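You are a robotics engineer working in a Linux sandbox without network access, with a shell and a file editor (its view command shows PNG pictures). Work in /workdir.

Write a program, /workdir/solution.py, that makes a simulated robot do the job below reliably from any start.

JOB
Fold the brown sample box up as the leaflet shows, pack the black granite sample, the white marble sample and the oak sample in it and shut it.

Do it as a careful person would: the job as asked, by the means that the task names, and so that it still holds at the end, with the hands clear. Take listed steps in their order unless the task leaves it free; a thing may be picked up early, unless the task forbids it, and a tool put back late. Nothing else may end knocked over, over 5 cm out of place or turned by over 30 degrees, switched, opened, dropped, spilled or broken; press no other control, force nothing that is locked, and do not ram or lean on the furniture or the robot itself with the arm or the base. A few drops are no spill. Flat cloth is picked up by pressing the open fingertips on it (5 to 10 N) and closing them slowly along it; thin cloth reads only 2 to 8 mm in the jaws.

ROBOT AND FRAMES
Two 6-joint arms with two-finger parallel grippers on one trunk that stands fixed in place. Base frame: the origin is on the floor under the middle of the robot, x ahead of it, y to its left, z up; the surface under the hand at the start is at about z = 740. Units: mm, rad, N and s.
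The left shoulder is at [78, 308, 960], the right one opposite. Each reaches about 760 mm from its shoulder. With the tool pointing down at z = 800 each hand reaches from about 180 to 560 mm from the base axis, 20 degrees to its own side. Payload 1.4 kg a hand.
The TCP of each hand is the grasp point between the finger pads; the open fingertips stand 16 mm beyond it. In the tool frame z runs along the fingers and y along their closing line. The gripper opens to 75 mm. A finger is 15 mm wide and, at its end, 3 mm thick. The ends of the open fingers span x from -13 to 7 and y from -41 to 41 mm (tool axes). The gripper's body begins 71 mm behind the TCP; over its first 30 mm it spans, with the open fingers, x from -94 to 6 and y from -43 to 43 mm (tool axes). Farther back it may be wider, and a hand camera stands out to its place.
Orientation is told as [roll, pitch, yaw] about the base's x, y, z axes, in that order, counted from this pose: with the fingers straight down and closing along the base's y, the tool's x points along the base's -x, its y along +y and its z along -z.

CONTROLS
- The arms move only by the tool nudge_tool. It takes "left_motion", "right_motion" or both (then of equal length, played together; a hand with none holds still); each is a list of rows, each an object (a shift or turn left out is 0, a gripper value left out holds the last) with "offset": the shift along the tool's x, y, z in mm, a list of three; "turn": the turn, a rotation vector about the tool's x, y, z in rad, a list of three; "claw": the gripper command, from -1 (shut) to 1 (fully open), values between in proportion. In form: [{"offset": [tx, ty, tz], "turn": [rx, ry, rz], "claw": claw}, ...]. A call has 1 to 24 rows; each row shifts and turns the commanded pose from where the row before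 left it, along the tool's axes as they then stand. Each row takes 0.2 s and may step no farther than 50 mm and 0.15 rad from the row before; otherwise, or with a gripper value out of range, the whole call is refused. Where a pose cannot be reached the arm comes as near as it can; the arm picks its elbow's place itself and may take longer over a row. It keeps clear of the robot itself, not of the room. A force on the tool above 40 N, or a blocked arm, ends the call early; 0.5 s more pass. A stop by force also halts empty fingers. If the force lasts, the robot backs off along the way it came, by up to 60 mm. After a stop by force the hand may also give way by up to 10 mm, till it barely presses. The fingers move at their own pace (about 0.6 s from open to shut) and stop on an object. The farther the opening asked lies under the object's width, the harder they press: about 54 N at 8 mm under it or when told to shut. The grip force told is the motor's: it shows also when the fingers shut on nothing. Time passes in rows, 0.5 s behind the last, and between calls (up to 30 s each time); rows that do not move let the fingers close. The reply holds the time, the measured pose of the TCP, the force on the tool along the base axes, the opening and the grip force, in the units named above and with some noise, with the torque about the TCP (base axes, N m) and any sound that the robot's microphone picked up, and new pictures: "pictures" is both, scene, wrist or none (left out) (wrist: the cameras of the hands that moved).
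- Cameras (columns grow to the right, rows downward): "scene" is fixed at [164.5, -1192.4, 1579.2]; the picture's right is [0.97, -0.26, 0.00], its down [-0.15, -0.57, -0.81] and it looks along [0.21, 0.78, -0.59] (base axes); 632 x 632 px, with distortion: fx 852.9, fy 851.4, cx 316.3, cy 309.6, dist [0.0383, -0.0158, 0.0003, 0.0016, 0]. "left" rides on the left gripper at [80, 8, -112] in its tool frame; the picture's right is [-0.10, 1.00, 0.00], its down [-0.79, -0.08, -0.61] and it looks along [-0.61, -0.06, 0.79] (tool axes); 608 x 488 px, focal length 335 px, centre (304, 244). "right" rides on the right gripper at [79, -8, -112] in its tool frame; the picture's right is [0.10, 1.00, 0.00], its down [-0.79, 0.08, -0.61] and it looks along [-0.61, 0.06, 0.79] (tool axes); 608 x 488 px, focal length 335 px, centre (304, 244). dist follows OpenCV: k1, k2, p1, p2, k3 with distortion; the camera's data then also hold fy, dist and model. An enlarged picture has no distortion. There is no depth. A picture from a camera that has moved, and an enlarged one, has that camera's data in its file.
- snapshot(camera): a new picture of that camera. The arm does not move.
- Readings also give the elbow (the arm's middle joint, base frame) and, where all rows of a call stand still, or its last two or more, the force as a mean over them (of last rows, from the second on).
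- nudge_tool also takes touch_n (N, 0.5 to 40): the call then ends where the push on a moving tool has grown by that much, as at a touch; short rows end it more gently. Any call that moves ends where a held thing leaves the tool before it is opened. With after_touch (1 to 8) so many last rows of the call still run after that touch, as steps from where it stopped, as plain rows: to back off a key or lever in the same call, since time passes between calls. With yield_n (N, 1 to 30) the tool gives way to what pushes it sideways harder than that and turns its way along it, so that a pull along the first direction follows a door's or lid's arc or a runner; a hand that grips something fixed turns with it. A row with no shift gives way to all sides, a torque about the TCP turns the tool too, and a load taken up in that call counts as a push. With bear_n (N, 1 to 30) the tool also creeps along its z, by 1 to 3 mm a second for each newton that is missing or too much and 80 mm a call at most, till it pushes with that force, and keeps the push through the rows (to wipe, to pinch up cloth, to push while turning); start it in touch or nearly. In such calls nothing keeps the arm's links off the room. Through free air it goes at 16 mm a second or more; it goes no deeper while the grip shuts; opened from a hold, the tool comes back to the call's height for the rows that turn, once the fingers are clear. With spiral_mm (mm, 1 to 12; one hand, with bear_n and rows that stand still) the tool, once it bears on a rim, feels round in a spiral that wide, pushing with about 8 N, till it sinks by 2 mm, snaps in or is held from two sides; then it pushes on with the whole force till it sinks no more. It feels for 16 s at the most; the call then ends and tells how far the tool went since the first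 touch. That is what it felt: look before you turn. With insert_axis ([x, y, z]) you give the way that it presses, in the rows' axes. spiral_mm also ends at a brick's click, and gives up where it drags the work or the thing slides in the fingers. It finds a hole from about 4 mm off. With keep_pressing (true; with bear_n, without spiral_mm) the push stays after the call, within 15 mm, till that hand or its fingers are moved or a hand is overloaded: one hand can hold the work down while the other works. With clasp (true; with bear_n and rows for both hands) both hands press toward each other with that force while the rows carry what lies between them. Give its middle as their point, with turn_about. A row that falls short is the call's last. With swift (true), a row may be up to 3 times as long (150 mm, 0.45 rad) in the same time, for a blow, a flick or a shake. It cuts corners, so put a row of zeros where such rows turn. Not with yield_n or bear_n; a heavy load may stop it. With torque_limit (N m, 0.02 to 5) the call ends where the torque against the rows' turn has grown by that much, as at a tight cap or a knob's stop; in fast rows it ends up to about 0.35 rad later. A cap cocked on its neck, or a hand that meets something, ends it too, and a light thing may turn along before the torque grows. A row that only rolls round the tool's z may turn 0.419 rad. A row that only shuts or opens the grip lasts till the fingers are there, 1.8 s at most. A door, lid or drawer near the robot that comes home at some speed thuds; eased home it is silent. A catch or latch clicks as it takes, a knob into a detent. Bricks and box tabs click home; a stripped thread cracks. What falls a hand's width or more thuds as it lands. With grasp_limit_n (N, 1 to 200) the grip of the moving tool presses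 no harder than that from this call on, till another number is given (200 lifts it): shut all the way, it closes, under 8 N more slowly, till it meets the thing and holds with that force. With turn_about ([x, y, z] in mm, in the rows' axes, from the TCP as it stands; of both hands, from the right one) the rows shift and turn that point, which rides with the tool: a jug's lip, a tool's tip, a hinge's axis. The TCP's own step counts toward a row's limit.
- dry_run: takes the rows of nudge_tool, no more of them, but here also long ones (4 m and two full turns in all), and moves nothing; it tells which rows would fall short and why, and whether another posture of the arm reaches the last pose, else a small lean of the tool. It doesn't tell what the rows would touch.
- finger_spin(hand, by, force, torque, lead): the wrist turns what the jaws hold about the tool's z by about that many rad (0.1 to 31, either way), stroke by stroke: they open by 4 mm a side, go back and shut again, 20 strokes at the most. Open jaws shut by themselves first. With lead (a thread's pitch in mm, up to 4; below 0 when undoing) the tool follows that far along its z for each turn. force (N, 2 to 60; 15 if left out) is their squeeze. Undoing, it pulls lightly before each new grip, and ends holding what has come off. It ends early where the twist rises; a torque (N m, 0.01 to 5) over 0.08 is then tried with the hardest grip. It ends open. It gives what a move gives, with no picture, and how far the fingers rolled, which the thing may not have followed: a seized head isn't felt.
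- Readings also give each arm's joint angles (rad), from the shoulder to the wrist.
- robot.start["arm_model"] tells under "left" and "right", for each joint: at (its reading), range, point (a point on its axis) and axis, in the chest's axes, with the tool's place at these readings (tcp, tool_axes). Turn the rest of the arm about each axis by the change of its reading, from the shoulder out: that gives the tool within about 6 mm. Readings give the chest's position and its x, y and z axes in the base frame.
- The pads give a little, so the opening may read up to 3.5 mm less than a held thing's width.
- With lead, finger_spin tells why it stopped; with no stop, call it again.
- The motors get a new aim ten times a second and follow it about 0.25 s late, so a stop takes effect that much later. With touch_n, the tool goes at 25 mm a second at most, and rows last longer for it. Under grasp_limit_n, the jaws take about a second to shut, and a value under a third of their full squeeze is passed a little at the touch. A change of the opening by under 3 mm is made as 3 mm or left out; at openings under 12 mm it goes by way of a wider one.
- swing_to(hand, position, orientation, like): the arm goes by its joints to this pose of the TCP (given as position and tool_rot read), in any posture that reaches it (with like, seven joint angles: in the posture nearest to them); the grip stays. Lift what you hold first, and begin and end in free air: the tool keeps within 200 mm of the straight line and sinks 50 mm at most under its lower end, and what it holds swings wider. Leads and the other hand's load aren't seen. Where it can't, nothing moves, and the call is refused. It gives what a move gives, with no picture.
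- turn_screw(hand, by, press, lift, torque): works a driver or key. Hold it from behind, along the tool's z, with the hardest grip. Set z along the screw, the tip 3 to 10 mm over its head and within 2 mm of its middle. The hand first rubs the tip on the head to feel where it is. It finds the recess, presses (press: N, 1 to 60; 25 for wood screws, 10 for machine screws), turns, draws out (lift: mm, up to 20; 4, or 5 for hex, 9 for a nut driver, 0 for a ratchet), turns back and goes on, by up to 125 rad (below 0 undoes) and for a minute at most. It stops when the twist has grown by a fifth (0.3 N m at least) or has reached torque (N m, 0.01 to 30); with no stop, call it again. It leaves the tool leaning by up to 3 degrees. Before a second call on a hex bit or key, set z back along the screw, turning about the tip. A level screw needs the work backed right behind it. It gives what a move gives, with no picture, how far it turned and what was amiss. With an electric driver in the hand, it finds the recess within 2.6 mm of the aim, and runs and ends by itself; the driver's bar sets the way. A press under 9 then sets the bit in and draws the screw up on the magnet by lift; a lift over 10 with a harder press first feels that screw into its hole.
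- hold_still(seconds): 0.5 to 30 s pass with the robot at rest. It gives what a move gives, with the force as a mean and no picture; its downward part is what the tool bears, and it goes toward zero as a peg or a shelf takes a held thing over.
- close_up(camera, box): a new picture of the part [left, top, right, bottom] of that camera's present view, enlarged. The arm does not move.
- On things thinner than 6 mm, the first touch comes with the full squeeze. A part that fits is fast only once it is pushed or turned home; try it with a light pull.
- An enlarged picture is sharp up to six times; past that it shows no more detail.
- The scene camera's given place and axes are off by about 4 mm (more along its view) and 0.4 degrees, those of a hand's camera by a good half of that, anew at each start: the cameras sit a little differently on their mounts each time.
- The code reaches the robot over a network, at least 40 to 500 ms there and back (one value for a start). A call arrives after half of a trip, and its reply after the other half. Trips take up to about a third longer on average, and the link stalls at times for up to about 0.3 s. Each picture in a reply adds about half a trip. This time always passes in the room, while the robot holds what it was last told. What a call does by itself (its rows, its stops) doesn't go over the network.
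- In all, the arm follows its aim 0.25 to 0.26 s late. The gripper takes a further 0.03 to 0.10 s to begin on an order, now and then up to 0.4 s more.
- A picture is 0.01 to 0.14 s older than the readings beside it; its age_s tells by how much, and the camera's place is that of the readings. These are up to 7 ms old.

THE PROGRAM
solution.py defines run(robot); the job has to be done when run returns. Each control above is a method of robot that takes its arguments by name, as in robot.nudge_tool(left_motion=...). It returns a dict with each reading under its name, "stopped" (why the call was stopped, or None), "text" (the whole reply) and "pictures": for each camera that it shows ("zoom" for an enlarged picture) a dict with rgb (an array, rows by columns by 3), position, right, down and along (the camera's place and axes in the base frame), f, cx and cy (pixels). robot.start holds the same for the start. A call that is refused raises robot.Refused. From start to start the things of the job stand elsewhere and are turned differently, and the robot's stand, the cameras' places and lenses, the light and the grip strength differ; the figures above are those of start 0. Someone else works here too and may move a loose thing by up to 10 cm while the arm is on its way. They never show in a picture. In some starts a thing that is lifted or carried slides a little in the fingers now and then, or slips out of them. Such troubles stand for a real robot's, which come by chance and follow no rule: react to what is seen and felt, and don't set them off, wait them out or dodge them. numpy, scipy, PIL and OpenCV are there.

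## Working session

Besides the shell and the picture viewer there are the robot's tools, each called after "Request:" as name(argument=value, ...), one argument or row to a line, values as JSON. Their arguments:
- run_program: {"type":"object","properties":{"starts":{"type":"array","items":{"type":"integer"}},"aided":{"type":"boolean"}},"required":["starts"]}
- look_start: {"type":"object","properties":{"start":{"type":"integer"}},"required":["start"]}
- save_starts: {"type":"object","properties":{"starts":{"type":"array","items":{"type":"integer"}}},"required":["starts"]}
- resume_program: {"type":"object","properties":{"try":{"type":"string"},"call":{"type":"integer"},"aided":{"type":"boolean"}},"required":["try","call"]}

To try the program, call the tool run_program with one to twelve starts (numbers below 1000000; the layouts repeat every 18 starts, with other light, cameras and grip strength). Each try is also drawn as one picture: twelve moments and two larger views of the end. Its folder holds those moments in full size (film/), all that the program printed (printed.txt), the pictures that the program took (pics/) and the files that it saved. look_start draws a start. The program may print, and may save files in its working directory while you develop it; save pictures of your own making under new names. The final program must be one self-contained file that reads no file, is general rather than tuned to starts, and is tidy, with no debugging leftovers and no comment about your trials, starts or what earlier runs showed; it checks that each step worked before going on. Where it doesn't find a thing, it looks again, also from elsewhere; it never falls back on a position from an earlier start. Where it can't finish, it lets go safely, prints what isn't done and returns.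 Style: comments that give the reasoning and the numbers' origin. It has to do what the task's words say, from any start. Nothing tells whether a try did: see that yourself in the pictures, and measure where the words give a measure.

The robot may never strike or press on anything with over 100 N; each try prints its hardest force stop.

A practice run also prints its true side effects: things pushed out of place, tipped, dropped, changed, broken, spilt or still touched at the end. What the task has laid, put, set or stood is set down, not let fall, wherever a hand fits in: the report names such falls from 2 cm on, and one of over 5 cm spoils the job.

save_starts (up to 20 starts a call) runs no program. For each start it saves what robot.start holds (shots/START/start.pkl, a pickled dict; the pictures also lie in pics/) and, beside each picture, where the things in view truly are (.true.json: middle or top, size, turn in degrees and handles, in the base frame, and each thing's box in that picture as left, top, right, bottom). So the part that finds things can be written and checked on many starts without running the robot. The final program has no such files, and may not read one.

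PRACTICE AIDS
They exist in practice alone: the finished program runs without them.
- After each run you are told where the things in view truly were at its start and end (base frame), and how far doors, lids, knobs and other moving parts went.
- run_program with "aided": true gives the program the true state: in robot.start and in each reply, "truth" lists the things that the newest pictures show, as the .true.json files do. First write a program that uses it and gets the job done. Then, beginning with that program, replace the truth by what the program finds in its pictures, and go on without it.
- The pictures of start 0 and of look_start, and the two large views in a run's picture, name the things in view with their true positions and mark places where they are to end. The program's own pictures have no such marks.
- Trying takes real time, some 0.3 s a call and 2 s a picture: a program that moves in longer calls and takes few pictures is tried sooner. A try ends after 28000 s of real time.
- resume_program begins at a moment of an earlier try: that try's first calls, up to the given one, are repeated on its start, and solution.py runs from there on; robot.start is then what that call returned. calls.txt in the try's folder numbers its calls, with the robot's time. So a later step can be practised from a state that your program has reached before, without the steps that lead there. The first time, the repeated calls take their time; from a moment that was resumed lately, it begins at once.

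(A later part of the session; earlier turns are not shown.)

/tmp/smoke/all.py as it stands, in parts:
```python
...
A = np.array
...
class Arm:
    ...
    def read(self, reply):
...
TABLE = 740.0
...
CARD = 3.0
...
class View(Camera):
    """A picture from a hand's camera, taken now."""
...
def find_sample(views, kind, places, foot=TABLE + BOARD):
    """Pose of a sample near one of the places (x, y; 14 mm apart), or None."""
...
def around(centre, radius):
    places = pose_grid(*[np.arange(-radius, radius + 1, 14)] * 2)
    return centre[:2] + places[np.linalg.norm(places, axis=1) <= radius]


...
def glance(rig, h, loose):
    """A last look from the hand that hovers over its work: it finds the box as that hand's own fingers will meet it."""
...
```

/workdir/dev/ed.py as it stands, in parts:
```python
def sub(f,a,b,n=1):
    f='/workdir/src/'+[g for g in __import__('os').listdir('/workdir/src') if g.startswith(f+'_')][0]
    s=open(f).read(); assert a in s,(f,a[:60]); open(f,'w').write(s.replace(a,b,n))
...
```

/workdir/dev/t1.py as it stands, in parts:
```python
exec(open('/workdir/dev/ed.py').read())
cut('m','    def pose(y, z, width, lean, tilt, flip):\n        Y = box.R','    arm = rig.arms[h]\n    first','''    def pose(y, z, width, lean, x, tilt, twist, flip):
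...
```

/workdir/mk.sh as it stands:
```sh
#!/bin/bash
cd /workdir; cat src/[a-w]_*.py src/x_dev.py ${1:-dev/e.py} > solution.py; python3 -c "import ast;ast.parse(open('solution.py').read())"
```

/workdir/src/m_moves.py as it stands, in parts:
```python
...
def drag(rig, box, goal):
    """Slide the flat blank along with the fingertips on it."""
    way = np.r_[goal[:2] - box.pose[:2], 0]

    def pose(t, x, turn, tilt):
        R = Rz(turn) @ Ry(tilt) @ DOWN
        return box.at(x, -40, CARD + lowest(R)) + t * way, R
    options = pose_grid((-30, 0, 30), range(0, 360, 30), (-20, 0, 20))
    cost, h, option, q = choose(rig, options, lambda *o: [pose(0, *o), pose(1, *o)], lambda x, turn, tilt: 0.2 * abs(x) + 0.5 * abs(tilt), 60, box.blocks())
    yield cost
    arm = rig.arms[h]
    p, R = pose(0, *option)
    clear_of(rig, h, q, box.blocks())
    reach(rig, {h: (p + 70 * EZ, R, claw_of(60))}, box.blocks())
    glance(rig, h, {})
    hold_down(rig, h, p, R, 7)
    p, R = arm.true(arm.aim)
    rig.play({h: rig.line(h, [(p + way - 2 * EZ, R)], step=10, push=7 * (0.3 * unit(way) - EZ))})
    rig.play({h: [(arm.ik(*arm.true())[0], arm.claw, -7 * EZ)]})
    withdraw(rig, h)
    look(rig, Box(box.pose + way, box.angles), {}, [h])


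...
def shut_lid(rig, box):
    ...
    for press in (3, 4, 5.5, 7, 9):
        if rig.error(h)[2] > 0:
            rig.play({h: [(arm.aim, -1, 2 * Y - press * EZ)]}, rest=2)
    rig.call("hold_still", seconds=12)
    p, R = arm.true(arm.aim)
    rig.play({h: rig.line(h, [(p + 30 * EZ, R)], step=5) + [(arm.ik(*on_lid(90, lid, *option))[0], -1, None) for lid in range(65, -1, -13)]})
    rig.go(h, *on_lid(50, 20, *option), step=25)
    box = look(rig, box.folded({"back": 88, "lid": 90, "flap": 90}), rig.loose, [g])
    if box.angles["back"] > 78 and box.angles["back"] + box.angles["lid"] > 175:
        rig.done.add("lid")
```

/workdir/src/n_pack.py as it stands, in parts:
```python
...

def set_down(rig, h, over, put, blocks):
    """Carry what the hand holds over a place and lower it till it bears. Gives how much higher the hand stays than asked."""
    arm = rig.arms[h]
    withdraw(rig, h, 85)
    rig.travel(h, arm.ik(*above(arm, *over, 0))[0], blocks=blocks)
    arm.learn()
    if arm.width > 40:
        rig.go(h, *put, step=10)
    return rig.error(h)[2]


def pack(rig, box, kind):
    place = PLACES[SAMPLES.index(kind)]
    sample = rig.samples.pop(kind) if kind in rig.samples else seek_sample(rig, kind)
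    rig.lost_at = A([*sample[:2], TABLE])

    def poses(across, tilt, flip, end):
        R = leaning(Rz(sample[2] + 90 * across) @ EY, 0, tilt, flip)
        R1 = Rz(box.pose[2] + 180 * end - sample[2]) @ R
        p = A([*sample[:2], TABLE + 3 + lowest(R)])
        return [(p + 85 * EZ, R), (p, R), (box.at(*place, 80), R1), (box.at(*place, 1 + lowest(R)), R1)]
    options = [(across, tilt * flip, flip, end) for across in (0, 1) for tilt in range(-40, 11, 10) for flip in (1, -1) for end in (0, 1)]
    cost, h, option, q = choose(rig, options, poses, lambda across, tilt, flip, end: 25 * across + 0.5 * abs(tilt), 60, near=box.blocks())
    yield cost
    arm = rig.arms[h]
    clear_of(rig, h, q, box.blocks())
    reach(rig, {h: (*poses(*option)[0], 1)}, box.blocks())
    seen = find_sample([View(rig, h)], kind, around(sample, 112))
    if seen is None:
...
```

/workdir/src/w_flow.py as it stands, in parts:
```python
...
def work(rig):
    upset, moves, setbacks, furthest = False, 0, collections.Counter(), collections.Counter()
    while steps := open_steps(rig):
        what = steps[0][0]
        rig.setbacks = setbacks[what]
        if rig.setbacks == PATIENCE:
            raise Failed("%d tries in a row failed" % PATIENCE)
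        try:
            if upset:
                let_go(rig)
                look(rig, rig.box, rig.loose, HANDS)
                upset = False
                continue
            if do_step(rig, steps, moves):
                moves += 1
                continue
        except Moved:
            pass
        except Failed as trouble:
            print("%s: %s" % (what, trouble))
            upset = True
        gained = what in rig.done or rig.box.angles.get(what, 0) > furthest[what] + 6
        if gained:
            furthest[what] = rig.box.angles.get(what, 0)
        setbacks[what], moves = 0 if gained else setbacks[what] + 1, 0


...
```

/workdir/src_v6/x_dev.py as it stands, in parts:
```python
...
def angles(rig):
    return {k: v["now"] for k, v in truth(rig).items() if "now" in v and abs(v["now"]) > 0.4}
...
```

```bash
cd /workdir && cat dev/ed.py && cat > /tmp/e1.py <<'EOF'
exec(open('/workdir/dev/ed.py').read())
sub('m_', 'box.angles["back"] > 78 and box.angles["back"] + box.angles["lid"] > 175', 'box.angles["back"] > 77 and box.angles["back"] + box.angles["lid"] > 172')
sub('n_', '''    rig.lost_at = A([*sample[:2], TABLE])

''', '''    rig.lost_at = A([*sample[:2], TABLE])
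    if lies_in(box, sample):
        yield 0
        rig.done.add(kind + " sample")
        return

''')
sub('n_', '''    glance(rig, h, {})
    find_sample([View(rig, h)], kind, around(put[0], 28), TABLE + CARD)
    rig.done.add(kind + " sample")
''', '''    if lies_in(box, find_sample([View(rig, h)], kind, around(put[0], 28), TABLE + CARD)):
        rig.done.add(kind + " sample")
    glance(rig, h, {})
''')
sub('n_', '''def set_down(''', '''def lies_in(box, sample):
    return sample is not None and (np.abs((sample - box.pose)[:2] @ box.R[:2, :2]) < (75, 65)).all()


def set_down(''')
sub('w_', "except Failed as trouble:\n            print(\"%s: %s\" % (what, trouble))", "except (Failed, ValueError) as trouble:\n            print(\"%s: %s\" % (what, trouble))")
EOF
python3 /tmp/e1.py; cp -r src src_v12; ./mk.sh; cat dev/sm.sh; dev/sm.sh 6 3 2>&1 | tail -20
```

```text
def sub(f,a,b,n=1):
    f='/workdir/src/'+[g for g in __import__('os').listdir('/workdir/src') if g.startswith(f+'_')][0]
    s=open(f).read(); assert a in s,(f,a[:60]); open(f,'w').write(s.replace(a,b,n))
def cut(f,a,b,new):
    """replace from a up to (not incl.) b; b None = end of the def/class starting at a"""
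    import re
    f='/workdir/src/'+[g for g in __import__('os').listdir('/workdir/src') if g.startswith(f+'_')][0]
    s=open(f).read(); i=s.index(a)
    if b is None:
        m=re.search(r'\n\n\n',s[i:]); j=i+m.start()+1 if m else len(s)
    else: j=s.index(b,i)
    open(f,'w').write(s[:i]+new+s[j:])
#!/bin/bash
# smoke several layouts, two at a time; show sites and dear choices
cd /workdir; export OMP_NUM_THREADS=1
echo $@ | tr ' ' '\n' | xargs -P2 -I{} python3 dev/smoke.py {} >/dev/null
for n in $@; do echo "== $n"; awk '/^STEP/{s=$2" "$3" "$4} /site|FAILED|Error|END/{print s":"$0} /stance|choose/{if($3>30)print s":"$0}' /tmp/smoke/$n/log.txt | sed 's/  */ /g; s/ call.*: / : /' | cut -c1-150; done
== 6
far back ear: site [ 437.9 -184.1 -32.6] [ 387.9 -204.1 -12.6] [101, 9] [0, 98, 0]
far front ear: stance right 39
near front ear: site [ 391.7 -204.4 -12.9] [ 391.7 -204.4 -12.9] [10, 10] [0, 0, 0]
front wall : stance left 1090
front wall : stance left 34
front wall : site [ 389.5 -202.8 -12.8] [ 319.5 -202.8 9.7] [98, 11] [0, 0, 0]
front wall : stance left 33
front wall : stance left 33
front wall : site [ 320.1 -202.9 9.6] [ 320.1 -202.9 9.6] [12, 12] [0, 0, 0]
back wall : stance right 31
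back wall : site [ 318.2 -199.5 8.7] [328.2 -89.5 1.2] [510, 11] [10, 10, 10]
back wall : site [327.9 -87.7 1.3] [327.9 -87.7 1.3] [11, 11] [10, 10, 10]
lid call 543:END real 43 sim 1060 cpu 43
== 3
near side : site [347.9 2. -11.4] [ 357.9 -108. -8.9] [14, 0] [2, 0, 0]
front wall : stance left 368
front wall : site [ 352.2 -110.8 -9.3] [352.2 -80.8 10.7] [59, 0] [0, 0, 0]
back wall : site [351.3 -82.9 10.4] [321.3 -32.9 10.4] [23, 0] [0, 0, 0]
lid call 523:END real 39 sim 1011 cpu 38Traceback (most recent call last):
  File "/tmp/e1.py", line 2, in <module>
    sub('m_', 'box.angles["back"] > 78 and box.angles["back"] + box.angles["lid"] > 175', 'box.angles["back"] > 77 and box.angles["back"] + box.angles["lid"] > 172')
    ~~~^^^^^^^^^^^^^^^^^^^^^^^^^^^^^^^^^^^^^^^^^^^^^^^^^^^^^^^^^^^^^^^^^^^^^^^^^^^^^^^^^^^^^^^^^^^^^^^^^^^^^^^^^^^^^^^^^^^^^^^^^^^^^^^^^^^^^^^^^^^^^^^^^^^^^^^^^^^^^^
  File "<string>", line 2, in sub
IndexError: list index out of range
```

```bash
cd /workdir && sed -i "s/sub('\([a-z]\)_'/sub('\1'/" /tmp/e1.py && python3 /tmp/e1.py && ./mk.sh && dev/sm.sh 1 4 2>&1 | tail -20; grep -c . solution.py
```

```text
== 1
near side : site [ 380.3 -164.1 32.3] [ 360.3 -114.1 -10.2] [15, 0] [2, 0, 0]
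front wall : stance left 864
front wall : site [ 359.2 -116. -10.3] [349.2 -76. 9.7] [65, 0] [0, 0, 0]
back wall : site [349. -76.4 9.7] [329. -26.4 9.7] [16, 0] [0, 0, 0]
black sample : choose left 58 (1, 40, -1, 0)
white sample : choose left 40 (1, 30, -1, 0)
lid call 533:END real 42 sim 1053 cpu 42
== 4
far side : site [428.5 -35.3 -16.9] [378.5 -85.3 -16.9] [97, 0] [0, 9, 0]
top : site [376.2 -89.1 -16.1] [366.2 -79.1 11.4] [18, 0] [0, 0, 0]
near wing : site [365.8 -78. 11.5] [325.8 -28. 11.5] [11, 0] [0, 0, 0]
oak sample : choose left 40 (1, 30, -1, 0)
lid call 504:END real 41 sim 998 cpu 41
1793
```

Request:
run_program(
  starts=[54,55,57,58,60,61,62,64,68,69,70,78],
  aided=true,
)

```text
start 54: the program ran to its end; ended at 1939 s after 904 calls; force stops 0; side effects: none; picture: runs/076_start54/film.png
truly, at the start (base frame, mm): brown sample box middle [433.0, -248.0, 741.0], turned 149.0 degrees; black granite sample middle [403.0, 73.0, 762.0], turned -69.0 degrees; brown sample box inside top [432.0, -249.0, 743.0], turned 149.0 degrees; white marble sample middle [484.0, 100.0, 762.0], turned -76.0 degrees; oak sample middle [564.0, 126.0, 762.0], turned -70.0 degrees; brown sample box right side middle [334.0, -189.0, 741.0], turned to 0.0 degrees (shut 90.0, open 0.0); brown sample box right back ear middle [281.0, -279.0, 741.0], turned to 0.0 degrees (shut 90.0, open 0.0); brown sample box back wall middle [379.0, -338.0, 741.0], turned to -0.0 degrees (shut 90.0, open 0.0); brown sample box right front ear middle [389.0, -97.0, 741.0], turned to -0.0 degrees (shut 90.0, open 0.0); brown sample box right lid wing middle [236.0, -373.0, 741.0], turned to 0.0 degrees (shut 90.0, open 0.0); brown sample box front wall middle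 [487.0, -157.0, 741.0], turned to -0.0 degrees (shut 90.0, open 0.0); brown sample box lid middle [328.0, -424.0, 741.0], turned to -0.0 degrees (shut 90.0, open 0.0); green plug middle [552.0, 470.0, 758.0], turned -175.0 degrees; brown sample box wall top middle [501.0, -134.0, 741.0], turned to -0.0 degrees (shut 90.0, open 0.0); brown sample box left side middle [532.0, -307.0, 741.0], turned to 0.0 degrees (shut 90.0, open 0.0); brown sample box left back ear middle [478.0, -397.0, 741.0], turned to 0.0 degrees (shut 90.0, open 0.0)
truly, at the end (base frame, mm): brown sample box middle [206.0, -166.0, 74.0], turned -48.0 degrees; black granite sample middle [422.0, 44.0, 762.0], turned -125.0 degrees; white marble sample middle [484.0, 100.0, 762.0], turned -76.0 degrees; oak sample middle [565.0, 127.0, 762.0], turned -70.0 degrees; sample board middle [484.0, 100.0, 746.0], turned -72.0 degrees; green plug middle [552.0, 470.0, 758.0], turned -175.0 degrees; box leaflet middle [756.0, -228.0, 873.0], turned -85.0 degrees; downlight board middle [765.0, 443.0, 773.0], turned -178.0 degrees; green lead middle [744.0, 477.0, 755.0]
truly, parts that move: brown sample box right side turns from 90 (shut) to 0 (open) degrees: 0 at the start, 0 to 138.8 on the way, 78.8 at the end; brown sample box right back ear turns from 90 (shut) to 0 (open) degrees: 0 at the start, -9.1 to 155.1 on the way, 86.7 at the end; brown sample box back wall turns from 90 (shut) to 0 (open) degrees: -0 at the start, -0.8 to 0.2 on the way, -0 at the end; brown sample box right front ear turns from 90 (shut) to 0 (open) degrees: -0 at the start, -9.1 to 0.1 on the way, 0.1 at the end; brown sample box right lid wing turns from 90 (shut) to 0 (open) degrees: 0 at the start, 0 to 0 on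 the way, -0 at the end; brown sample box front wall turns from 90 (shut) to 0 (open) degrees: -0 at the start, -0 to 0.6 on the way, 0.1 at the end; brown sample box lid turns from 90 (shut) to 0 (open) degrees: -0 at the start, -0.4 to 0.1 on the way, 0 at the end; brown sample box wall top turns from 90 (shut) to 0 (open) degrees: -0 at the start, -0 to 0.1 on the way, 0.1 at the end
near front ear: it is out of reach
near front ear: it is out of reach
near front ear: it is out of reach
near front ear: it is out of reach
near front ear: it is out of reach
near front ear: it is out of reach
near front ear: it is out of reach
stopped

start 55: the program ran to its end; ended at 1146 s after 625 calls; force stops 1, the hardest at 75 N; side effects: none; picture: runs/076_start55/film.png
truly, at the start (base frame, mm): brown sample box middle [380.0, -167.0, 741.0], turned -148.0 degrees; black granite sample middle [646.0, 200.0, 762.0], turned 123.0 degrees; brown sample box inside top [381.0, -169.0, 743.0], turned -148.0 degrees; white marble sample middle [572.0, 158.0, 762.0], turned 116.0 degrees; oak sample middle [498.0, 116.0, 762.0], turned 122.0 degrees; brown sample box front wall middle [325.0, -78.0, 741.0], turned to -0.0 degrees (shut 90.0, open 0.0); brown sample box wall top middle [310.0, -55.0, 741.0], turned to -0.0 degrees (shut 90.0, open 0.0); brown sample box inner wall middle [297.0, -32.0, 741.0], turned to 0.0 degrees (shut 90.0, open 0.0); brown sample box right front ear middle [226.0, -137.0, 741.0], turned to -0.0 degrees (shut 90.0, open 0.0); brown sample box right side middle [282.0, -228.0, 741.0], turned to 0.0 degrees (shut 90.0, open 0.0); brown sample box left front ear middle [421.0, -15.0, 741.0], turned to -0.0 degrees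 (shut 90.0, open 0.0); brown sample box left side middle [478.0, -107.0, 741.0], turned to 0.0 degrees (shut 90.0, open 0.0); brown sample box back wall middle [435.0, -257.0, 741.0], turned to -0.0 degrees (shut 90.0, open 0.0); brown sample box right back ear middle [337.0, -317.0, 741.0], turned to 0.0 degrees (shut 90.0, open 0.0); brown sample box left back ear middle [533.0, -196.0, 741.0], turned to 0.0 degrees (shut 90.0, open 0.0); brown sample box lid middle [488.0, -342.0, 741.0], turned to 0.0 degrees (shut 90.0, open 0.0)
truly, at the end (base frame, mm): brown sample box middle [313.0, -20.0, 741.0], turned -172.0 degrees; green plug middle [496.0, 494.0, 758.0], turned -176.0 degrees; brown sample box back wall middle [325.0, -101.0, 765.0], turned to 87.4 degrees (shut 90.0, open 0.0); blue plug middle [535.0, 532.0, 758.0], turned 176.0 degrees; brown sample box wall top middle [302.0, 58.0, 789.0], turned to 87.7 degrees (shut 90.0, open 0.0); brown sample box front wall middle [302.0, 61.0, 765.0], turned to 89.4 degrees (shut 90.0, open 0.0); brown sample box inner wall middle [303.0, 54.0, 766.0], turned to 91.4 degrees (shut 90.0, open 0.0); brown sample box right lid wing middle [229.0, -36.0, 769.0], turned to 93.0 degrees (shut 90.0, open 0.0); brown sample box lid flap middle [304.0, 50.0, 767.0], turned to 86.1 degrees (shut 90.0, open 0.0); brown sample box lid middle [314.0, -27.0, 787.0], turned to 93.6 degrees (shut 90.0, open 0.0); brown sample box right side middle [223.0, -33.0, 765.0], turned to 89.3 degrees (shut 90.0, open 0.0); brown sample box left side middle [404.0, -7.0, 765.0], turned to 89.3 degrees (shut 90.0, open 0.0); sample board middle [572.0, 158.0, 746.0], turned 120.0 degrees
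truly, parts that move: brown sample box front wall turns from 90 (shut) to 0 (open) degrees: -0 at the start, -0.1 to 92 on the way, 89.4 at the end; brown sample box wall top turns from 90 (shut) to 0 (open) degrees: -0 at the start, -0 to 89.2 on the way, 87.7 at the end; brown sample box inner wall turns from 90 (shut) to 0 (open) degrees: 0 at the start, 0 to 109.3 on the way, 91.4 at the end; brown sample box right front ear turns from 90 (shut) to 0 (open) degrees: -0 at the start, -8.2 to 164.3 on the way, 89.6 at the end; brown sample box right side turns from 90 (shut) to 0 (open) degrees: 0 at the start, 0 to 138.4 on the way, 89.3 at the end; brown sample box left front ear turns from 90 (shut) to 0 (open) degrees: -0 at the start, -4.1 to 154.2 on the way, 89.6 at the end; brown sample box left side turns from 90 (shut) to 0 (open) degrees: 0 at the start, 0 to 137.4 on the way, 89.3 at the end; brown sample box back wall turns from 90 (shut) to 0 (open) degrees: -0 at the start, -0.8 to 90.5 on the way, 87.4 at the end
near side: the move was cut short
front wall: the move was cut short
DONE

start 57: the program ran to its end; ended at 1448 s after 836 calls; force stops 1, the hardest at 66 N; side effects: none; picture: runs/076_start57/film.png
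truly, at the start (base frame, mm): brown sample box middle [347.0, 3.0, 741.0], turned 169.0 degrees; black granite sample middle [553.0, 326.0, 762.0], turned 106.0 degrees; brown sample box inside top [347.0, 1.0, 743.0], turned 169.0 degrees; white marble sample middle [470.0, 307.0, 762.0], turned 99.0 degrees; oak sample middle [388.0, 287.0, 762.0], turned 105.0 degrees; brown sample box right side middle [234.0, 25.0, 741.0], turned to 0.0 degrees (shut 90.0, open 0.0); brown sample box right back ear middle [215.0, -78.0, 741.0], turned to 0.0 degrees (shut 90.0, open 0.0); brown sample box right front ear middle [255.0, 130.0, 741.0], turned to -0.0 degrees (shut 90.0, open 0.0); brown sample box back wall middle [327.0, -100.0, 741.0], turned to -0.0 degrees (shut 90.0, open 0.0); brown sample box front wall middle [367.0, 107.0, 741.0], turned to -0.0 degrees (shut 90.0, open 0.0); brown sample box wall top middle [372.0, 133.0, 741.0], turned to -0.0 degrees (shut 90.0, open 0.0); brown sample box inner wall middle [377.0, 159.0, 741.0], turned to 0.0 degrees (shut 90.0, open 0.0); brown sample box left side middle [460.0, -19.0, 741.0], turned to 0.0 degrees (shut 90.0, open 0.0); brown sample box right lid wing middle [205.0, -182.0, 741.0], turned to 0.0 degrees (shut 90.0, open 0.0); brown sample box lid middle [308.0, -198.0, 741.0], turned to 0.0 degrees (shut 90.0, open 0.0); brown sample box left back ear middle [440.0, -121.0, 741.0], turned to 0.0 degrees (shut 90.0, open 0.0)
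truly, at the end (base frame, mm): brown sample box middle [312.0, -46.0, 741.0], turned -168.0 degrees; brown sample box inside top [312.0, -47.0, 743.0], turned -168.0 degrees; sample board middle [470.0, 307.0, 746.0], turned 103.0 degrees; brown sample box back wall middle [330.0, -127.0, 765.0], turned to 87.3 degrees (shut 90.0, open 0.0); green plug middle [398.0, 624.0, 758.0], turned -172.0 degrees; brown sample box right lid wing middle [227.0, -68.0, 770.0], turned to 87.6 degrees (shut 90.0, open 0.0); brown sample box right side middle [222.0, -65.0, 765.0], turned to 89.3 degrees (shut 90.0, open 0.0); brown sample box lid middle [313.0, -53.0, 788.0], turned to 93.2 degrees (shut 90.0, open 0.0); brown sample box wall top middle [295.0, 31.0, 789.0], turned to 89.1 degrees (shut 90.0, open 0.0); brown sample box front wall middle [295.0, 34.0, 765.0], turned to 89.4 degrees (shut 90.0, open 0.0); brown sample box inner wall middle [296.0, 27.0, 765.0], turned to 90.0 degrees (shut 90.0, open 0.0); brown sample box lid flap middle [297.0, 23.0, 768.0], turned to 86.4 degrees (shut 90.0, open 0.0); brown sample box left lid wing middle [399.0, -31.0, 770.0], turned to 87.7 degrees (shut 90.0, open 0.0); brown sample box left side middle [402.0, -26.0, 765.0], turned to 89.3 degrees (shut 90.0, open 0.0); downlight board middle [612.0, 610.0, 773.0], turned -174.0 degrees; green lead middle [589.0, 643.0, 755.0]
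truly, parts that move: brown sample box right side turns from 90 (shut) to 0 (open) degrees: 0 at the start, 0 to 137.1 on the way, 89.3 at the end; brown sample box right back ear turns from 90 (shut) to 0 (open) degrees: 0 at the start, -5.5 to 151.9 on the way, 89.4 at the end; brown sample box right front ear turns from 90 (shut) to 0 (open) degrees: -0 at the start, -5.5 to 161.7 on the way, 89.6 at the end; brown sample box back wall turns from 90 (shut) to 0 (open) degrees: -0 at the start, -1.1 to 90.5 on the way, 87.3 at the end; brown sample box front wall turns from 90 (shut) to 0 (open) degrees: -0 at the start, -0.1 to 91.8 on the way, 89.4 at the end; brown sample box wall top turns from 90 (shut) to 0 (open) degrees: -0 at the start, -0 to 98 on the way, 89.1 at the end; brown sample box inner wall turns from 90 (shut) to 0 (open) degrees: 0 at the start, -1.1 to 110.5 on the way, 90 at the end; brown sample box left side turns from 90 (shut) to 0 (open) degrees: 0 at the start, 0 to 137.5 on the way, 89.3 at the end
top: the move was cut short
front wall: the move was cut short
upright far side: the move was cut short
DONE

start 58: the program ran to its end; ended at 1204 s after 668 calls; force stops 0; side effects: none; picture: runs/076_start58/film.png
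truly, at the start (base frame, mm): brown sample box middle [430.0, -36.0, 741.0], turned 163.0 degrees; black granite sample middle [463.0, 298.0, 762.0], turned -109.0 degrees; brown sample box inside top [429.0, -37.0, 743.0], turned 163.0 degrees; white marble sample middle [541.0, 266.0, 762.0], turned -116.0 degrees; oak sample middle [620.0, 235.0, 762.0], turned -110.0 degrees; brown sample box right front ear middle [351.0, 100.0, 741.0], turned to -0.0 degrees (shut 90.0, open 0.0); brown sample box right back ear middle [289.0, -103.0, 741.0], turned to 0.0 degrees (shut 90.0, open 0.0); brown sample box right side middle [320.0, -2.0, 741.0], turned to 0.0 degrees (shut 90.0, open 0.0); brown sample box inner wall middle [476.0, 116.0, 741.0], turned to 0.0 degrees (shut 90.0, open 0.0); brown sample box right lid wing middle [269.0, -205.0, 741.0], turned to 0.0 degrees (shut 90.0, open 0.0); brown sample box wall top middle [468.0, 91.0, 741.0], turned to -0.0 degrees (shut 90.0, open 0.0); brown sample box back wall middle [399.0, -137.0, 741.0], turned to -0.0 degrees (shut 90.0, open 0.0); sample board middle [541.0, 266.0, 746.0], turned -112.0 degrees; brown sample box front wall middle [460.0, 65.0, 741.0], turned to -0.0 degrees (shut 90.0, open 0.0); brown sample box lid middle [370.0, -232.0, 741.0], turned to 0.0 degrees (shut 90.0, open 0.0); brown sample box left back ear middle [509.0, -169.0, 741.0], turned to 0.0 degrees (shut 90.0, open 0.0)
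truly, at the end (base frame, mm): brown sample box middle [397.0, 70.0, 741.0], turned -171.0 degrees; black granite sample middle [463.0, 298.0, 762.0], turned -109.0 degrees; brown sample box inside top [397.0, 68.0, 743.0], turned -171.0 degrees; white marble sample middle [541.0, 266.0, 762.0], turned -116.0 degrees; oak sample middle [620.0, 235.0, 762.0], turned -110.0 degrees; brown sample box wall top middle [385.0, 147.0, 789.0], turned to 81.1 degrees (shut 90.0, open 0.0); brown sample box left side middle [488.0, 84.0, 765.0], turned to 88.9 degrees (shut 90.0, open 0.0); brown sample box right lid wing middle [338.0, -123.0, 806.0], turned to 88.0 degrees (shut 90.0, open 0.0); brown sample box lid flap middle [435.0, -179.0, 855.0], turned to 52.5 degrees (shut 90.0, open 0.0); brown sample box left back ear middle [475.0, -2.0, 765.0], turned to 81.6 degrees (shut 90.0, open 0.0); brown sample box inner wall middle [386.0, 144.0, 766.0], turned to 98.0 degrees (shut 90.0, open 0.0); brown sample box front wall middle [385.0, 151.0, 765.0], turned to 89.5 degrees (shut 90.0, open 0.0); brown sample box right back ear middle [344.0, -17.0, 765.0], turned to 91.1 degrees (shut 90.0, open 0.0); brown sample box right side middle [306.0, 56.0, 765.0], turned to 89.2 degrees (shut 90.0, open 0.0); brown sample box back wall middle [413.0, -34.0, 743.0], turned to 3.5 degrees (shut 90.0, open 0.0); brown sample box left lid wing middle [511.0, -97.0, 806.0], turned to 88.0 degrees (shut 90.0, open 0.0)
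truly, parts that move: brown sample box right front ear turns from 90 (shut) to 0 (open) degrees: -0 at the start, -3.1 to 164.4 on the way, 89.6 at the end; brown sample box right back ear turns from 90 (shut) to 0 (open) degrees: 0 at the start, -3.2 to 163.9 on the way, 91.1 at the end; brown sample box right side turns from 90 (shut) to 0 (open) degrees: 0 at the start, 0 to 136.7 on the way, 89.2 at the end; brown sample box inner wall turns from 90 (shut) to 0 (open) degrees: 0 at the start, -0.1 to 120.9 on the way, 98 at the end; brown sample box right lid wing turns from 90 (shut) to 0 (open) degrees: 0 at the start, 0 to 148.5 on the way, 88 at the end; brown sample box wall top turns from 90 (shut) to 0 (open) degrees: -0 at the start, -0 to 90 on the way, 81.1 at the end; brown sample box back wall turns from 90 (shut) to 0 (open) degrees: -0 at the start, -0.6 to 5.3 on the way, 3.5 at the end; brown sample box front wall turns from 90 (shut) to 0 (open) degrees: -0 at the start, -0.1 to 90.7 on the way, 89.5 at the end
back wall: it is out of reach
back wall: it is out of reach
back wall: it is out of reach
back wall: it is out of reach
ERROR Failed('6 tries in a row failed')

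start 60: the program ran to its end; ended at 1416 s after 705 calls; force stops 0; side effects: none; picture: runs/076_start60/film.png
truly, at the start (base frame, mm): brown sample box middle [440.0, -180.0, 741.0], turned 147.0 degrees; black granite sample middle [470.0, 187.0, 762.0], turned 142.0 degrees; brown sample box inside top [439.0, -181.0, 743.0], turned 147.0 degrees; white marble sample middle [415.0, 123.0, 762.0], turned 135.0 degrees; oak sample middle [360.0, 58.0, 762.0], turned 141.0 degrees; brown sample box back wall middle [382.0, -268.0, 741.0], turned to -0.0 degrees (shut 90.0, open 0.0); sample board middle [415.0, 123.0, 746.0], turned 139.0 degrees; brown sample box right back ear middle [287.0, -205.0, 741.0], turned to 0.0 degrees (shut 90.0, open 0.0); brown sample box right side middle [344.0, -117.0, 741.0], turned to 0.0 degrees (shut 90.0, open 0.0); brown sample box lid middle [328.0, -352.0, 741.0], turned to -0.0 degrees (shut 90.0, open 0.0); brown sample box right lid wing middle [238.0, -297.0, 741.0], turned to 0.0 degrees (shut 90.0, open 0.0); brown sample box left back ear middle [479.0, -330.0, 741.0], turned to 0.0 degrees (shut 90.0, open 0.0); brown sample box left side middle [536.0, -243.0, 741.0], turned to 0.0 degrees (shut 90.0, open 0.0); brown sample box front wall middle [498.0, -92.0, 741.0], turned to -0.0 degrees (shut 90.0, open 0.0); brown sample box left lid wing middle [414.0, -412.0, 741.0], turned to 0.0 degrees (shut 90.0, open 0.0); brown sample box right front ear middle [402.0, -27.0, 741.0], turned to -0.0 degrees (shut 90.0, open 0.0)
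truly, at the end (base frame, mm): brown sample box middle [354.0, -91.0, 741.0], turned 177.0 degrees; brown sample box back wall middle [350.0, -174.0, 765.0], turned to 87.3 degrees (shut 90.0, open 0.0); brown sample box lid middle [354.0, -98.0, 787.0], turned to 93.4 degrees (shut 90.0, open 0.0); brown sample box right lid wing middle [267.0, -90.0, 769.0], turned to 87.7 degrees (shut 90.0, open 0.0); brown sample box right side middle [263.0, -86.0, 765.0], turned to 89.3 degrees (shut 90.0, open 0.0); sample board middle [415.0, 123.0, 746.0], turned 139.0 degrees; brown sample box left side middle [446.0, -96.0, 765.0], turned to 89.3 degrees (shut 90.0, open 0.0); brown sample box lid flap middle [358.0, -21.0, 767.0], turned to 86.2 degrees (shut 90.0, open 0.0); brown sample box wall top middle [359.0, -13.0, 789.0], turned to 87.8 degrees (shut 90.0, open 0.0); brown sample box inner wall middle [358.0, -16.0, 766.0], turned to 91.3 degrees (shut 90.0, open 0.0); brown sample box front wall middle [359.0, -9.0, 765.0], turned to 89.4 degrees (shut 90.0, open 0.0); blue plug middle [647.0, 468.0, 758.0], turned 172.0 degrees
truly, parts that move: brown sample box back wall turns from 90 (shut) to 0 (open) degrees: -0 at the start, -0.5 to 90.5 on the way, 87.3 at the end; brown sample box right back ear turns from 90 (shut) to 0 (open) degrees: 0 at the start, -0.8 to 155.7 on the way, 89.4 at the end; brown sample box right side turns from 90 (shut) to 0 (open) degrees: 0 at the start, 0 to 134.6 on the way, 89.3 at the end; brown sample box lid turns from 90 (shut) to 0 (open) degrees: -0 at the start, -0.3 to 93.4 on the way, 93.4 at the end; brown sample box right lid wing turns from 90 (shut) to 0 (open) degrees: 0 at the start, 0 to 146.4 on the way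, 87.7 at the end; brown sample box left back ear turns from 90 (shut) to 0 (open) degrees: 0 at the start, -3.8 to 155.9 on the way, 89.4 at the end; brown sample box left side turns from 90 (shut) to 0 (open) degrees: 0 at the start, 0 to 137.2 on the way, 89.3 at the end; brown sample box front wall turns from 90 (shut) to 0 (open) degrees: -0 at the start, -1.2 to 92.6 on the way, 89.4 at the end
front wall: the front wall isn't up
DONE

start 61: the program ran to its end; ended at 542 s after 282 calls; force stops 0; side effects: none; picture: runs/076_start61/film.png
truly, at the start (base frame, mm): brown sample box middle [280.0, -180.0, 741.0], turned 137.0 degrees; black granite sample middle [450.0, 18.0, 762.0], turned 61.0 degrees; brown sample box inside top [279.0, -181.0, 743.0], turned 137.0 degrees; white marble sample middle [378.0, 63.0, 762.0], turned 54.0 degrees; oak sample middle [305.0, 108.0, 762.0], turned 60.0 degrees; brown sample box left side middle [365.0, -258.0, 741.0], turned to -0.0 degrees (shut 90.0, open 0.0); brown sample box left back ear middle [294.0, -335.0, 741.0], turned to 0.0 degrees (shut 90.0, open 0.0); brown sample box left front ear middle [438.0, -179.0, 741.0], turned to -0.0 degrees (shut 90.0, open 0.0); brown sample box back wall middle [209.0, -258.0, 741.0], turned to -0.0 degrees (shut 90.0, open 0.0); brown sample box right front ear middle [268.0, -23.0, 741.0], turned to -0.0 degrees (shut 90.0, open 0.0); brown sample box front wall middle [352.0, -103.0, 741.0], turned to -0.0 degrees (shut 90.0, open 0.0); sample board middle [378.0, 63.0, 746.0], turned 58.0 degrees; brown sample box left lid wing middle [217.0, -405.0, 741.0], turned to 0.0 degrees (shut 90.0, open 0.0); brown sample box wall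 top middle [370.0, -83.0, 741.0], turned to -0.0 degrees (shut 90.0, open 0.0); brown sample box lid middle [141.0, -331.0, 741.0], turned to -0.0 degrees (shut 90.0, open 0.0); brown sample box inner wall middle [388.0, -63.0, 741.0], turned to -0.0 degrees (shut 90.0, open 0.0)
truly, at the end (base frame, mm): brown sample box middle [347.0, -205.0, 742.0], turned 139.0 degrees; black granite sample middle [450.0, 18.0, 762.0], turned 61.0 degrees; brown sample box inside top [346.0, -206.0, 743.0], turned 139.0 degrees; white marble sample middle [378.0, 63.0, 762.0], turned 54.0 degrees; oak sample middle [305.0, 108.0, 762.0], turned 60.0 degrees; brown sample box right side middle [275.0, -143.0, 765.0], turned to 81.8 degrees (shut 90.0, open 0.0); brown sample box right front ear middle [345.0, -61.0, 765.0], turned to -0.8 degrees (shut 90.0, open 0.0); brown sample box right back ear middle [207.0, -222.0, 765.0], turned to -0.8 degrees (shut 90.0, open 0.0); brown sample box front wall middle [416.0, -125.0, 742.0], turned to 0.0 degrees (shut 90.0, open 0.0); brown sample box left back ear middle [346.0, -310.0, 767.0], turned to 86.1 degrees (shut 90.0, open 0.0); brown sample box back wall middle [279.0, -285.0, 742.0], turned to -0.0 degrees (shut 90.0, open 0.0); brown sample box left side middle [418.0, -266.0, 765.0], turned to 84.4 degrees (shut 90.0, open 0.0); brown sample box wall top middle [433.0, -105.0, 742.0], turned to 0.0 degrees (shut 90.0, open 0.0); green plug middle [485.0, 406.0, 758.0], turned 177.0 degrees; brown sample box inner wall middle [450.0, -84.0, 742.0], turned to -0.0 degrees (shut 90.0, open 0.0); brown sample box left front ear middle [489.0, -185.0, 765.0], turned to -3.2 degrees (shut 90.0, open 0.0)
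truly, parts that move: brown sample box left side turns from 90 (shut) to 0 (open) degrees: -0 at the start, -0 to 141.9 on the way, 84.4 at the end; brown sample box left back ear turns from 90 (shut) to 0 (open) degrees: 0 at the start, -16.4 to 154.1 on the way, 86.1 at the end; brown sample box left front ear turns from 90 (shut) to 0 (open) degrees: -0 at the start, -16.4 to -0 on the way, -3.2 at the end; brown sample box back wall turns from 90 (shut) to 0 (open) degrees: -0 at the start, -0.8 to -0 on the way, -0 at the end; brown sample box right front ear turns from 90 (shut) to 0 (open) degrees: -0 at the start, -4.3 to 0.4 on the way, -0.8 at the end; brown sample box front wall turns from 90 (shut) to 0 (open) degrees: -0 at the start, -0 to 0.5 on the way, 0 at the end; brown sample box left lid wing turns from 90 (shut) to 0 (open) degrees: 0 at the start, 0 to 0 on the way, 0 at the end; brown sample box wall top turns from 90 (shut) to 0 (open) degrees: -0 at the start, -0 to -0 on the way, 0 at the end
near back ear: it is out of reach
near back ear: it is out of reach
near back ear: it is out of reach
near back ear: it is out of reach
near back ear: it is out of reach
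near back ear: it is out of reach
ERROR Failed('6 tries in a row failed')

start 62: the program ran to its end; ended at 1908 s after 886 calls; force stops 2, the hardest at 67 N; side effects: none; picture: runs/076_start62/film.png
truly, at the start (base frame, mm): brown sample box middle [303.0, -208.0, 741.0], turned 146.0 degrees; black granite sample middle [267.0, 84.0, 762.0], turned -86.0 degrees; brown sample box inside top [302.0, -209.0, 743.0], turned 146.0 degrees; white marble sample middle [352.0, 86.0, 762.0], turned -93.0 degrees; oak sample middle [437.0, 88.0, 762.0], turned -87.0 degrees; sample board middle [352.0, 86.0, 746.0], turned -89.0 degrees; brown sample box back wall middle [245.0, -295.0, 741.0], turned to -0.0 degrees (shut 90.0, open 0.0); brown sample box left side middle [399.0, -272.0, 741.0], turned to 0.0 degrees (shut 90.0, open 0.0); brown sample box left back ear middle [340.0, -359.0, 741.0], turned to 0.0 degrees (shut 90.0, open 0.0); brown sample box front wall middle [362.0, -120.0, 741.0], turned to -0.0 degrees (shut 90.0, open 0.0); brown sample box right side middle [208.0, -144.0, 741.0], turned to 0.0 degrees (shut 90.0, open 0.0); brown sample box left front ear middle [459.0, -183.0, 741.0], turned to -0.0 degrees (shut 90.0, open 0.0); brown sample box right front ear middle [268.0, -55.0, 741.0], turned to -0.0 degrees (shut 90.0, open 0.0); brown sample box wall top middle [377.0, -98.0, 741.0], turned to -0.0 degrees (shut 90.0, open 0.0); brown sample box lid middle [189.0, -378.0, 741.0], turned to 0.0 degrees (shut 90.0, open 0.0); brown sample box inner wall middle [392.0, -76.0, 741.0], turned to 0.0 degrees (shut 90.0, open 0.0)
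truly, at the end (base frame, mm): brown sample box middle [358.0, -70.0, 742.0], turned 177.0 degrees; black granite sample middle [267.0, 84.0, 762.0], turned -86.0 degrees; brown sample box inside top [358.0, -71.0, 743.0], turned 177.0 degrees; white marble sample middle [352.0, 86.0, 762.0], turned -93.0 degrees; oak sample middle [437.0, 88.0, 762.0], turned -87.0 degrees; brown sample box right lid wing middle [243.0, -272.0, 742.0], turned to 0.1 degrees (shut 90.0, open 0.0); brown sample box right back ear middle [289.0, -145.0, 765.0], turned to 88.1 degrees (shut 90.0, open 0.0); brown sample box lid middle [348.0, -275.0, 741.0], turned to 0.0 degrees (shut 90.0, open 0.0); brown sample box back wall middle [353.0, -175.0, 742.0], turned to -0.0 degrees (shut 90.0, open 0.0); brown sample box right side middle [267.0, -65.0, 765.0], turned to 90.4 degrees (shut 90.0, open 0.0); brown sample box right front ear middle [300.0, 12.0, 765.0], turned to 89.6 degrees (shut 90.0, open 0.0); brown sample box lid flap middle [343.0, -370.0, 742.0], turned to 0.1 degrees (shut 90.0, open 0.0); brown sample box wall top middle [362.0, 9.0, 789.0], turned to 87.0 degrees (shut 90.0, open 0.0); brown sample box inner wall middle [362.0, 5.0, 766.0], turned to 92.1 degrees (shut 90.0, open 0.0); brown sample box front wall middle [362.0, 12.0, 765.0], turned to 89.4 degrees (shut 90.0, open 0.0); brown sample box left lid wing middle [433.0, -282.0, 760.0], turned to 94.8 degrees (shut 90.0, open 0.0)
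truly, parts that move: brown sample box back wall turns from 90 (shut) to 0 (open) degrees: -0 at the start, -1.1 to 0.5 on the way, -0 at the end; brown sample box left side turns from 90 (shut) to 0 (open) degrees: 0 at the start, 0 to 137.2 on the way, 89.4 at the end; brown sample box left back ear turns from 90 (shut) to 0 (open) degrees: 0 at the start, -4 to 153.5 on the way, 85.9 at the end; brown sample box front wall turns from 90 (shut) to 0 (open) degrees: -0 at the start, -0.1 to 90.9 on the way, 89.4 at the end; brown sample box right side turns from 90 (shut) to 0 (open) degrees: 0 at the start, 0 to 137.7 on the way, 90.4 at the end; brown sample box left front ear turns from 90 (shut) to 0 (open) degrees: -0 at the start, -3.8 to 152.7 on the way, 89.6 at the end; brown sample box right front ear turns from 90 (shut) to 0 (open) degrees: -0 at the start, -6.8 to 161 on the way, 89.6 at the end; brown sample box wall top turns from 90 (shut) to 0 (open) degrees: -0 at the start, -0 to 90.2 on the way, 87 at the end
front wall: the move was cut short
front wall: the front wall isn't up
front wall: the move was cut short
stopped

start 64: the program ran to its end; ended at 1186 s after 632 calls; force stops 0; side effects: none; picture: runs/076_start64/film.png
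truly, at the start (base frame, mm): brown sample box middle [383.0, -154.0, 741.0], turned 176.0 degrees; black granite sample middle [446.0, 183.0, 762.0], turned 121.0 degrees; brown sample box inside top [383.0, -156.0, 743.0], turned 176.0 degrees; white marble sample middle [371.0, 142.0, 762.0], turned 114.0 degrees; oak sample middle [296.0, 102.0, 762.0], turned 120.0 degrees; brown sample box right front ear middle [276.0, -39.0, 741.0], turned to -0.0 degrees (shut 90.0, open 0.0); brown sample box right side middle [268.0, -146.0, 741.0], turned to 0.0 degrees (shut 90.0, open 0.0); brown sample box front wall middle [391.0, -49.0, 741.0], turned to -0.0 degrees (shut 90.0, open 0.0); brown sample box wall top middle [393.0, -22.0, 741.0], turned to -0.0 degrees (shut 90.0, open 0.0); brown sample box inner wall middle [395.0, 4.0, 741.0], turned to 0.0 degrees (shut 90.0, open 0.0); brown sample box right back ear middle [261.0, -250.0, 741.0], turned to 0.0 degrees (shut 90.0, open 0.0); brown sample box back wall middle [376.0, -259.0, 741.0], turned to -0.0 degrees (shut 90.0, open 0.0); sample board middle [371.0, 142.0, 746.0], turned 118.0 degrees; brown sample box left front ear middle [506.0, -55.0, 741.0], turned to -0.0 degrees (shut 90.0, open 0.0); brown sample box left side middle [498.0, -163.0, 741.0], turned to 0.0 degrees (shut 90.0, open 0.0); brown sample box left back ear middle [490.0, -267.0, 741.0], turned to 0.0 degrees (shut 90.0, open 0.0)
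truly, at the end (base frame, mm): brown sample box middle [357.0, -52.0, 741.0], turned -175.0 degrees; brown sample box inside top [357.0, -54.0, 743.0], turned -175.0 degrees; brown sample box back wall middle [364.0, -134.0, 765.0], turned to 87.3 degrees (shut 90.0, open 0.0); sample board middle [371.0, 142.0, 746.0], turned 118.0 degrees; green plug middle [489.0, 559.0, 758.0], turned -176.0 degrees; brown sample box right lid wing middle [270.0, -64.0, 770.0], turned to 87.6 degrees (shut 90.0, open 0.0); brown sample box lid middle [358.0, -59.0, 788.0], turned to 93.3 degrees (shut 90.0, open 0.0); brown sample box right side middle [266.0, -60.0, 765.0], turned to 89.3 degrees (shut 90.0, open 0.0); blue plug middle [528.0, 597.0, 758.0], turned 176.0 degrees; brown sample box left lid wing middle [444.0, -49.0, 769.0], turned to 89.1 degrees (shut 90.0, open 0.0); brown sample box wall top middle [351.0, 26.0, 789.0], turned to 89.2 degrees (shut 90.0, open 0.0); brown sample box left side middle [449.0, -44.0, 765.0], turned to 89.3 degrees (shut 90.0, open 0.0); brown sample box front wall middle [350.0, 30.0, 765.0], turned to 89.4 degrees (shut 90.0, open 0.0); brown sample box inner wall middle [351.0, 23.0, 765.0], turned to 90.0 degrees (shut 90.0, open 0.0); brown sample box lid flap middle [351.0, 18.0, 768.0], turned to 86.3 degrees (shut 90.0, open 0.0)
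truly, parts that move: brown sample box right front ear turns from 90 (shut) to 0 (open) degrees: -0 at the start, -1.1 to 162.2 on the way, 89.6 at the end; brown sample box right side turns from 90 (shut) to 0 (open) degrees: 0 at the start, 0 to 135.1 on the way, 89.3 at the end; brown sample box front wall turns from 90 (shut) to 0 (open) degrees: -0 at the start, -0.1 to 92.9 on the way, 89.4 at the end; brown sample box wall top turns from 90 (shut) to 0 (open) degrees: -0 at the start, -0 to 98.1 on the way, 89.2 at the end; brown sample box inner wall turns from 90 (shut) to 0 (open) degrees: 0 at the start, 0 to 108.9 on the way, 90 at the end; brown sample box right back ear turns from 90 (shut) to 0 (open) degrees: 0 at the start, -1.1 to 156.6 on the way, 89.4 at the end; brown sample box back wall turns from 90 (shut) to 0 (open) degrees: -0 at the start, -1 to 90.5 on the way, 87.3 at the end; brown sample box left front ear turns from 90 (shut) to 0 (open) degrees: -0 at the start, -1.4 to 156.9 on the way, 89.6 at the end
DONE

start 68: the program ran to its end; ended at 1317 s after 750 calls; force stops 6, the hardest at 145 N; side effects: ws box roll is still touched; ws box back is still touched; ws box right front ear is still touched; ws box inner is still touched; picture: runs/076_start68/film.png
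truly, at the start (base frame, mm): brown sample box middle [505.0, -66.0, 741.0], turned 168.0 degrees; black granite sample middle [432.0, 176.0, 762.0], turned -80.0 degrees; brown sample box inside top [505.0, -68.0, 743.0], turned 168.0 degrees; white marble sample middle [516.0, 187.0, 762.0], turned -87.0 degrees; oak sample middle [601.0, 198.0, 762.0], turned -81.0 degrees; brown sample box right back ear middle [371.0, -145.0, 741.0], turned to 0.0 degrees (shut 90.0, open 0.0); brown sample box right side middle [392.0, -42.0, 741.0], turned to 0.0 degrees (shut 90.0, open 0.0); brown sample box right lid wing middle [359.0, -248.0, 741.0], turned to 0.0 degrees (shut 90.0, open 0.0); brown sample box right front ear middle [415.0, 63.0, 741.0], turned to -0.0 degrees (shut 90.0, open 0.0); brown sample box back wall middle [483.0, -169.0, 741.0], turned to -0.0 degrees (shut 90.0, open 0.0); sample board middle [516.0, 187.0, 746.0], turned -83.0 degrees; brown sample box lid middle [463.0, -267.0, 741.0], turned to 0.0 degrees (shut 90.0, open 0.0); brown sample box front wall middle [527.0, 37.0, 741.0], turned to -0.0 degrees (shut 90.0, open 0.0); brown sample box inner wall middle [538.0, 89.0, 741.0], turned to 0.0 degrees (shut 90.0, open 0.0); brown sample box wall top middle [532.0, 63.0, 741.0], turned to -0.0 degrees (shut 90.0, open 0.0); brown sample box left back ear middle [596.0, -192.0, 741.0], turned to 0.0 degrees (shut 90.0, open 0.0)
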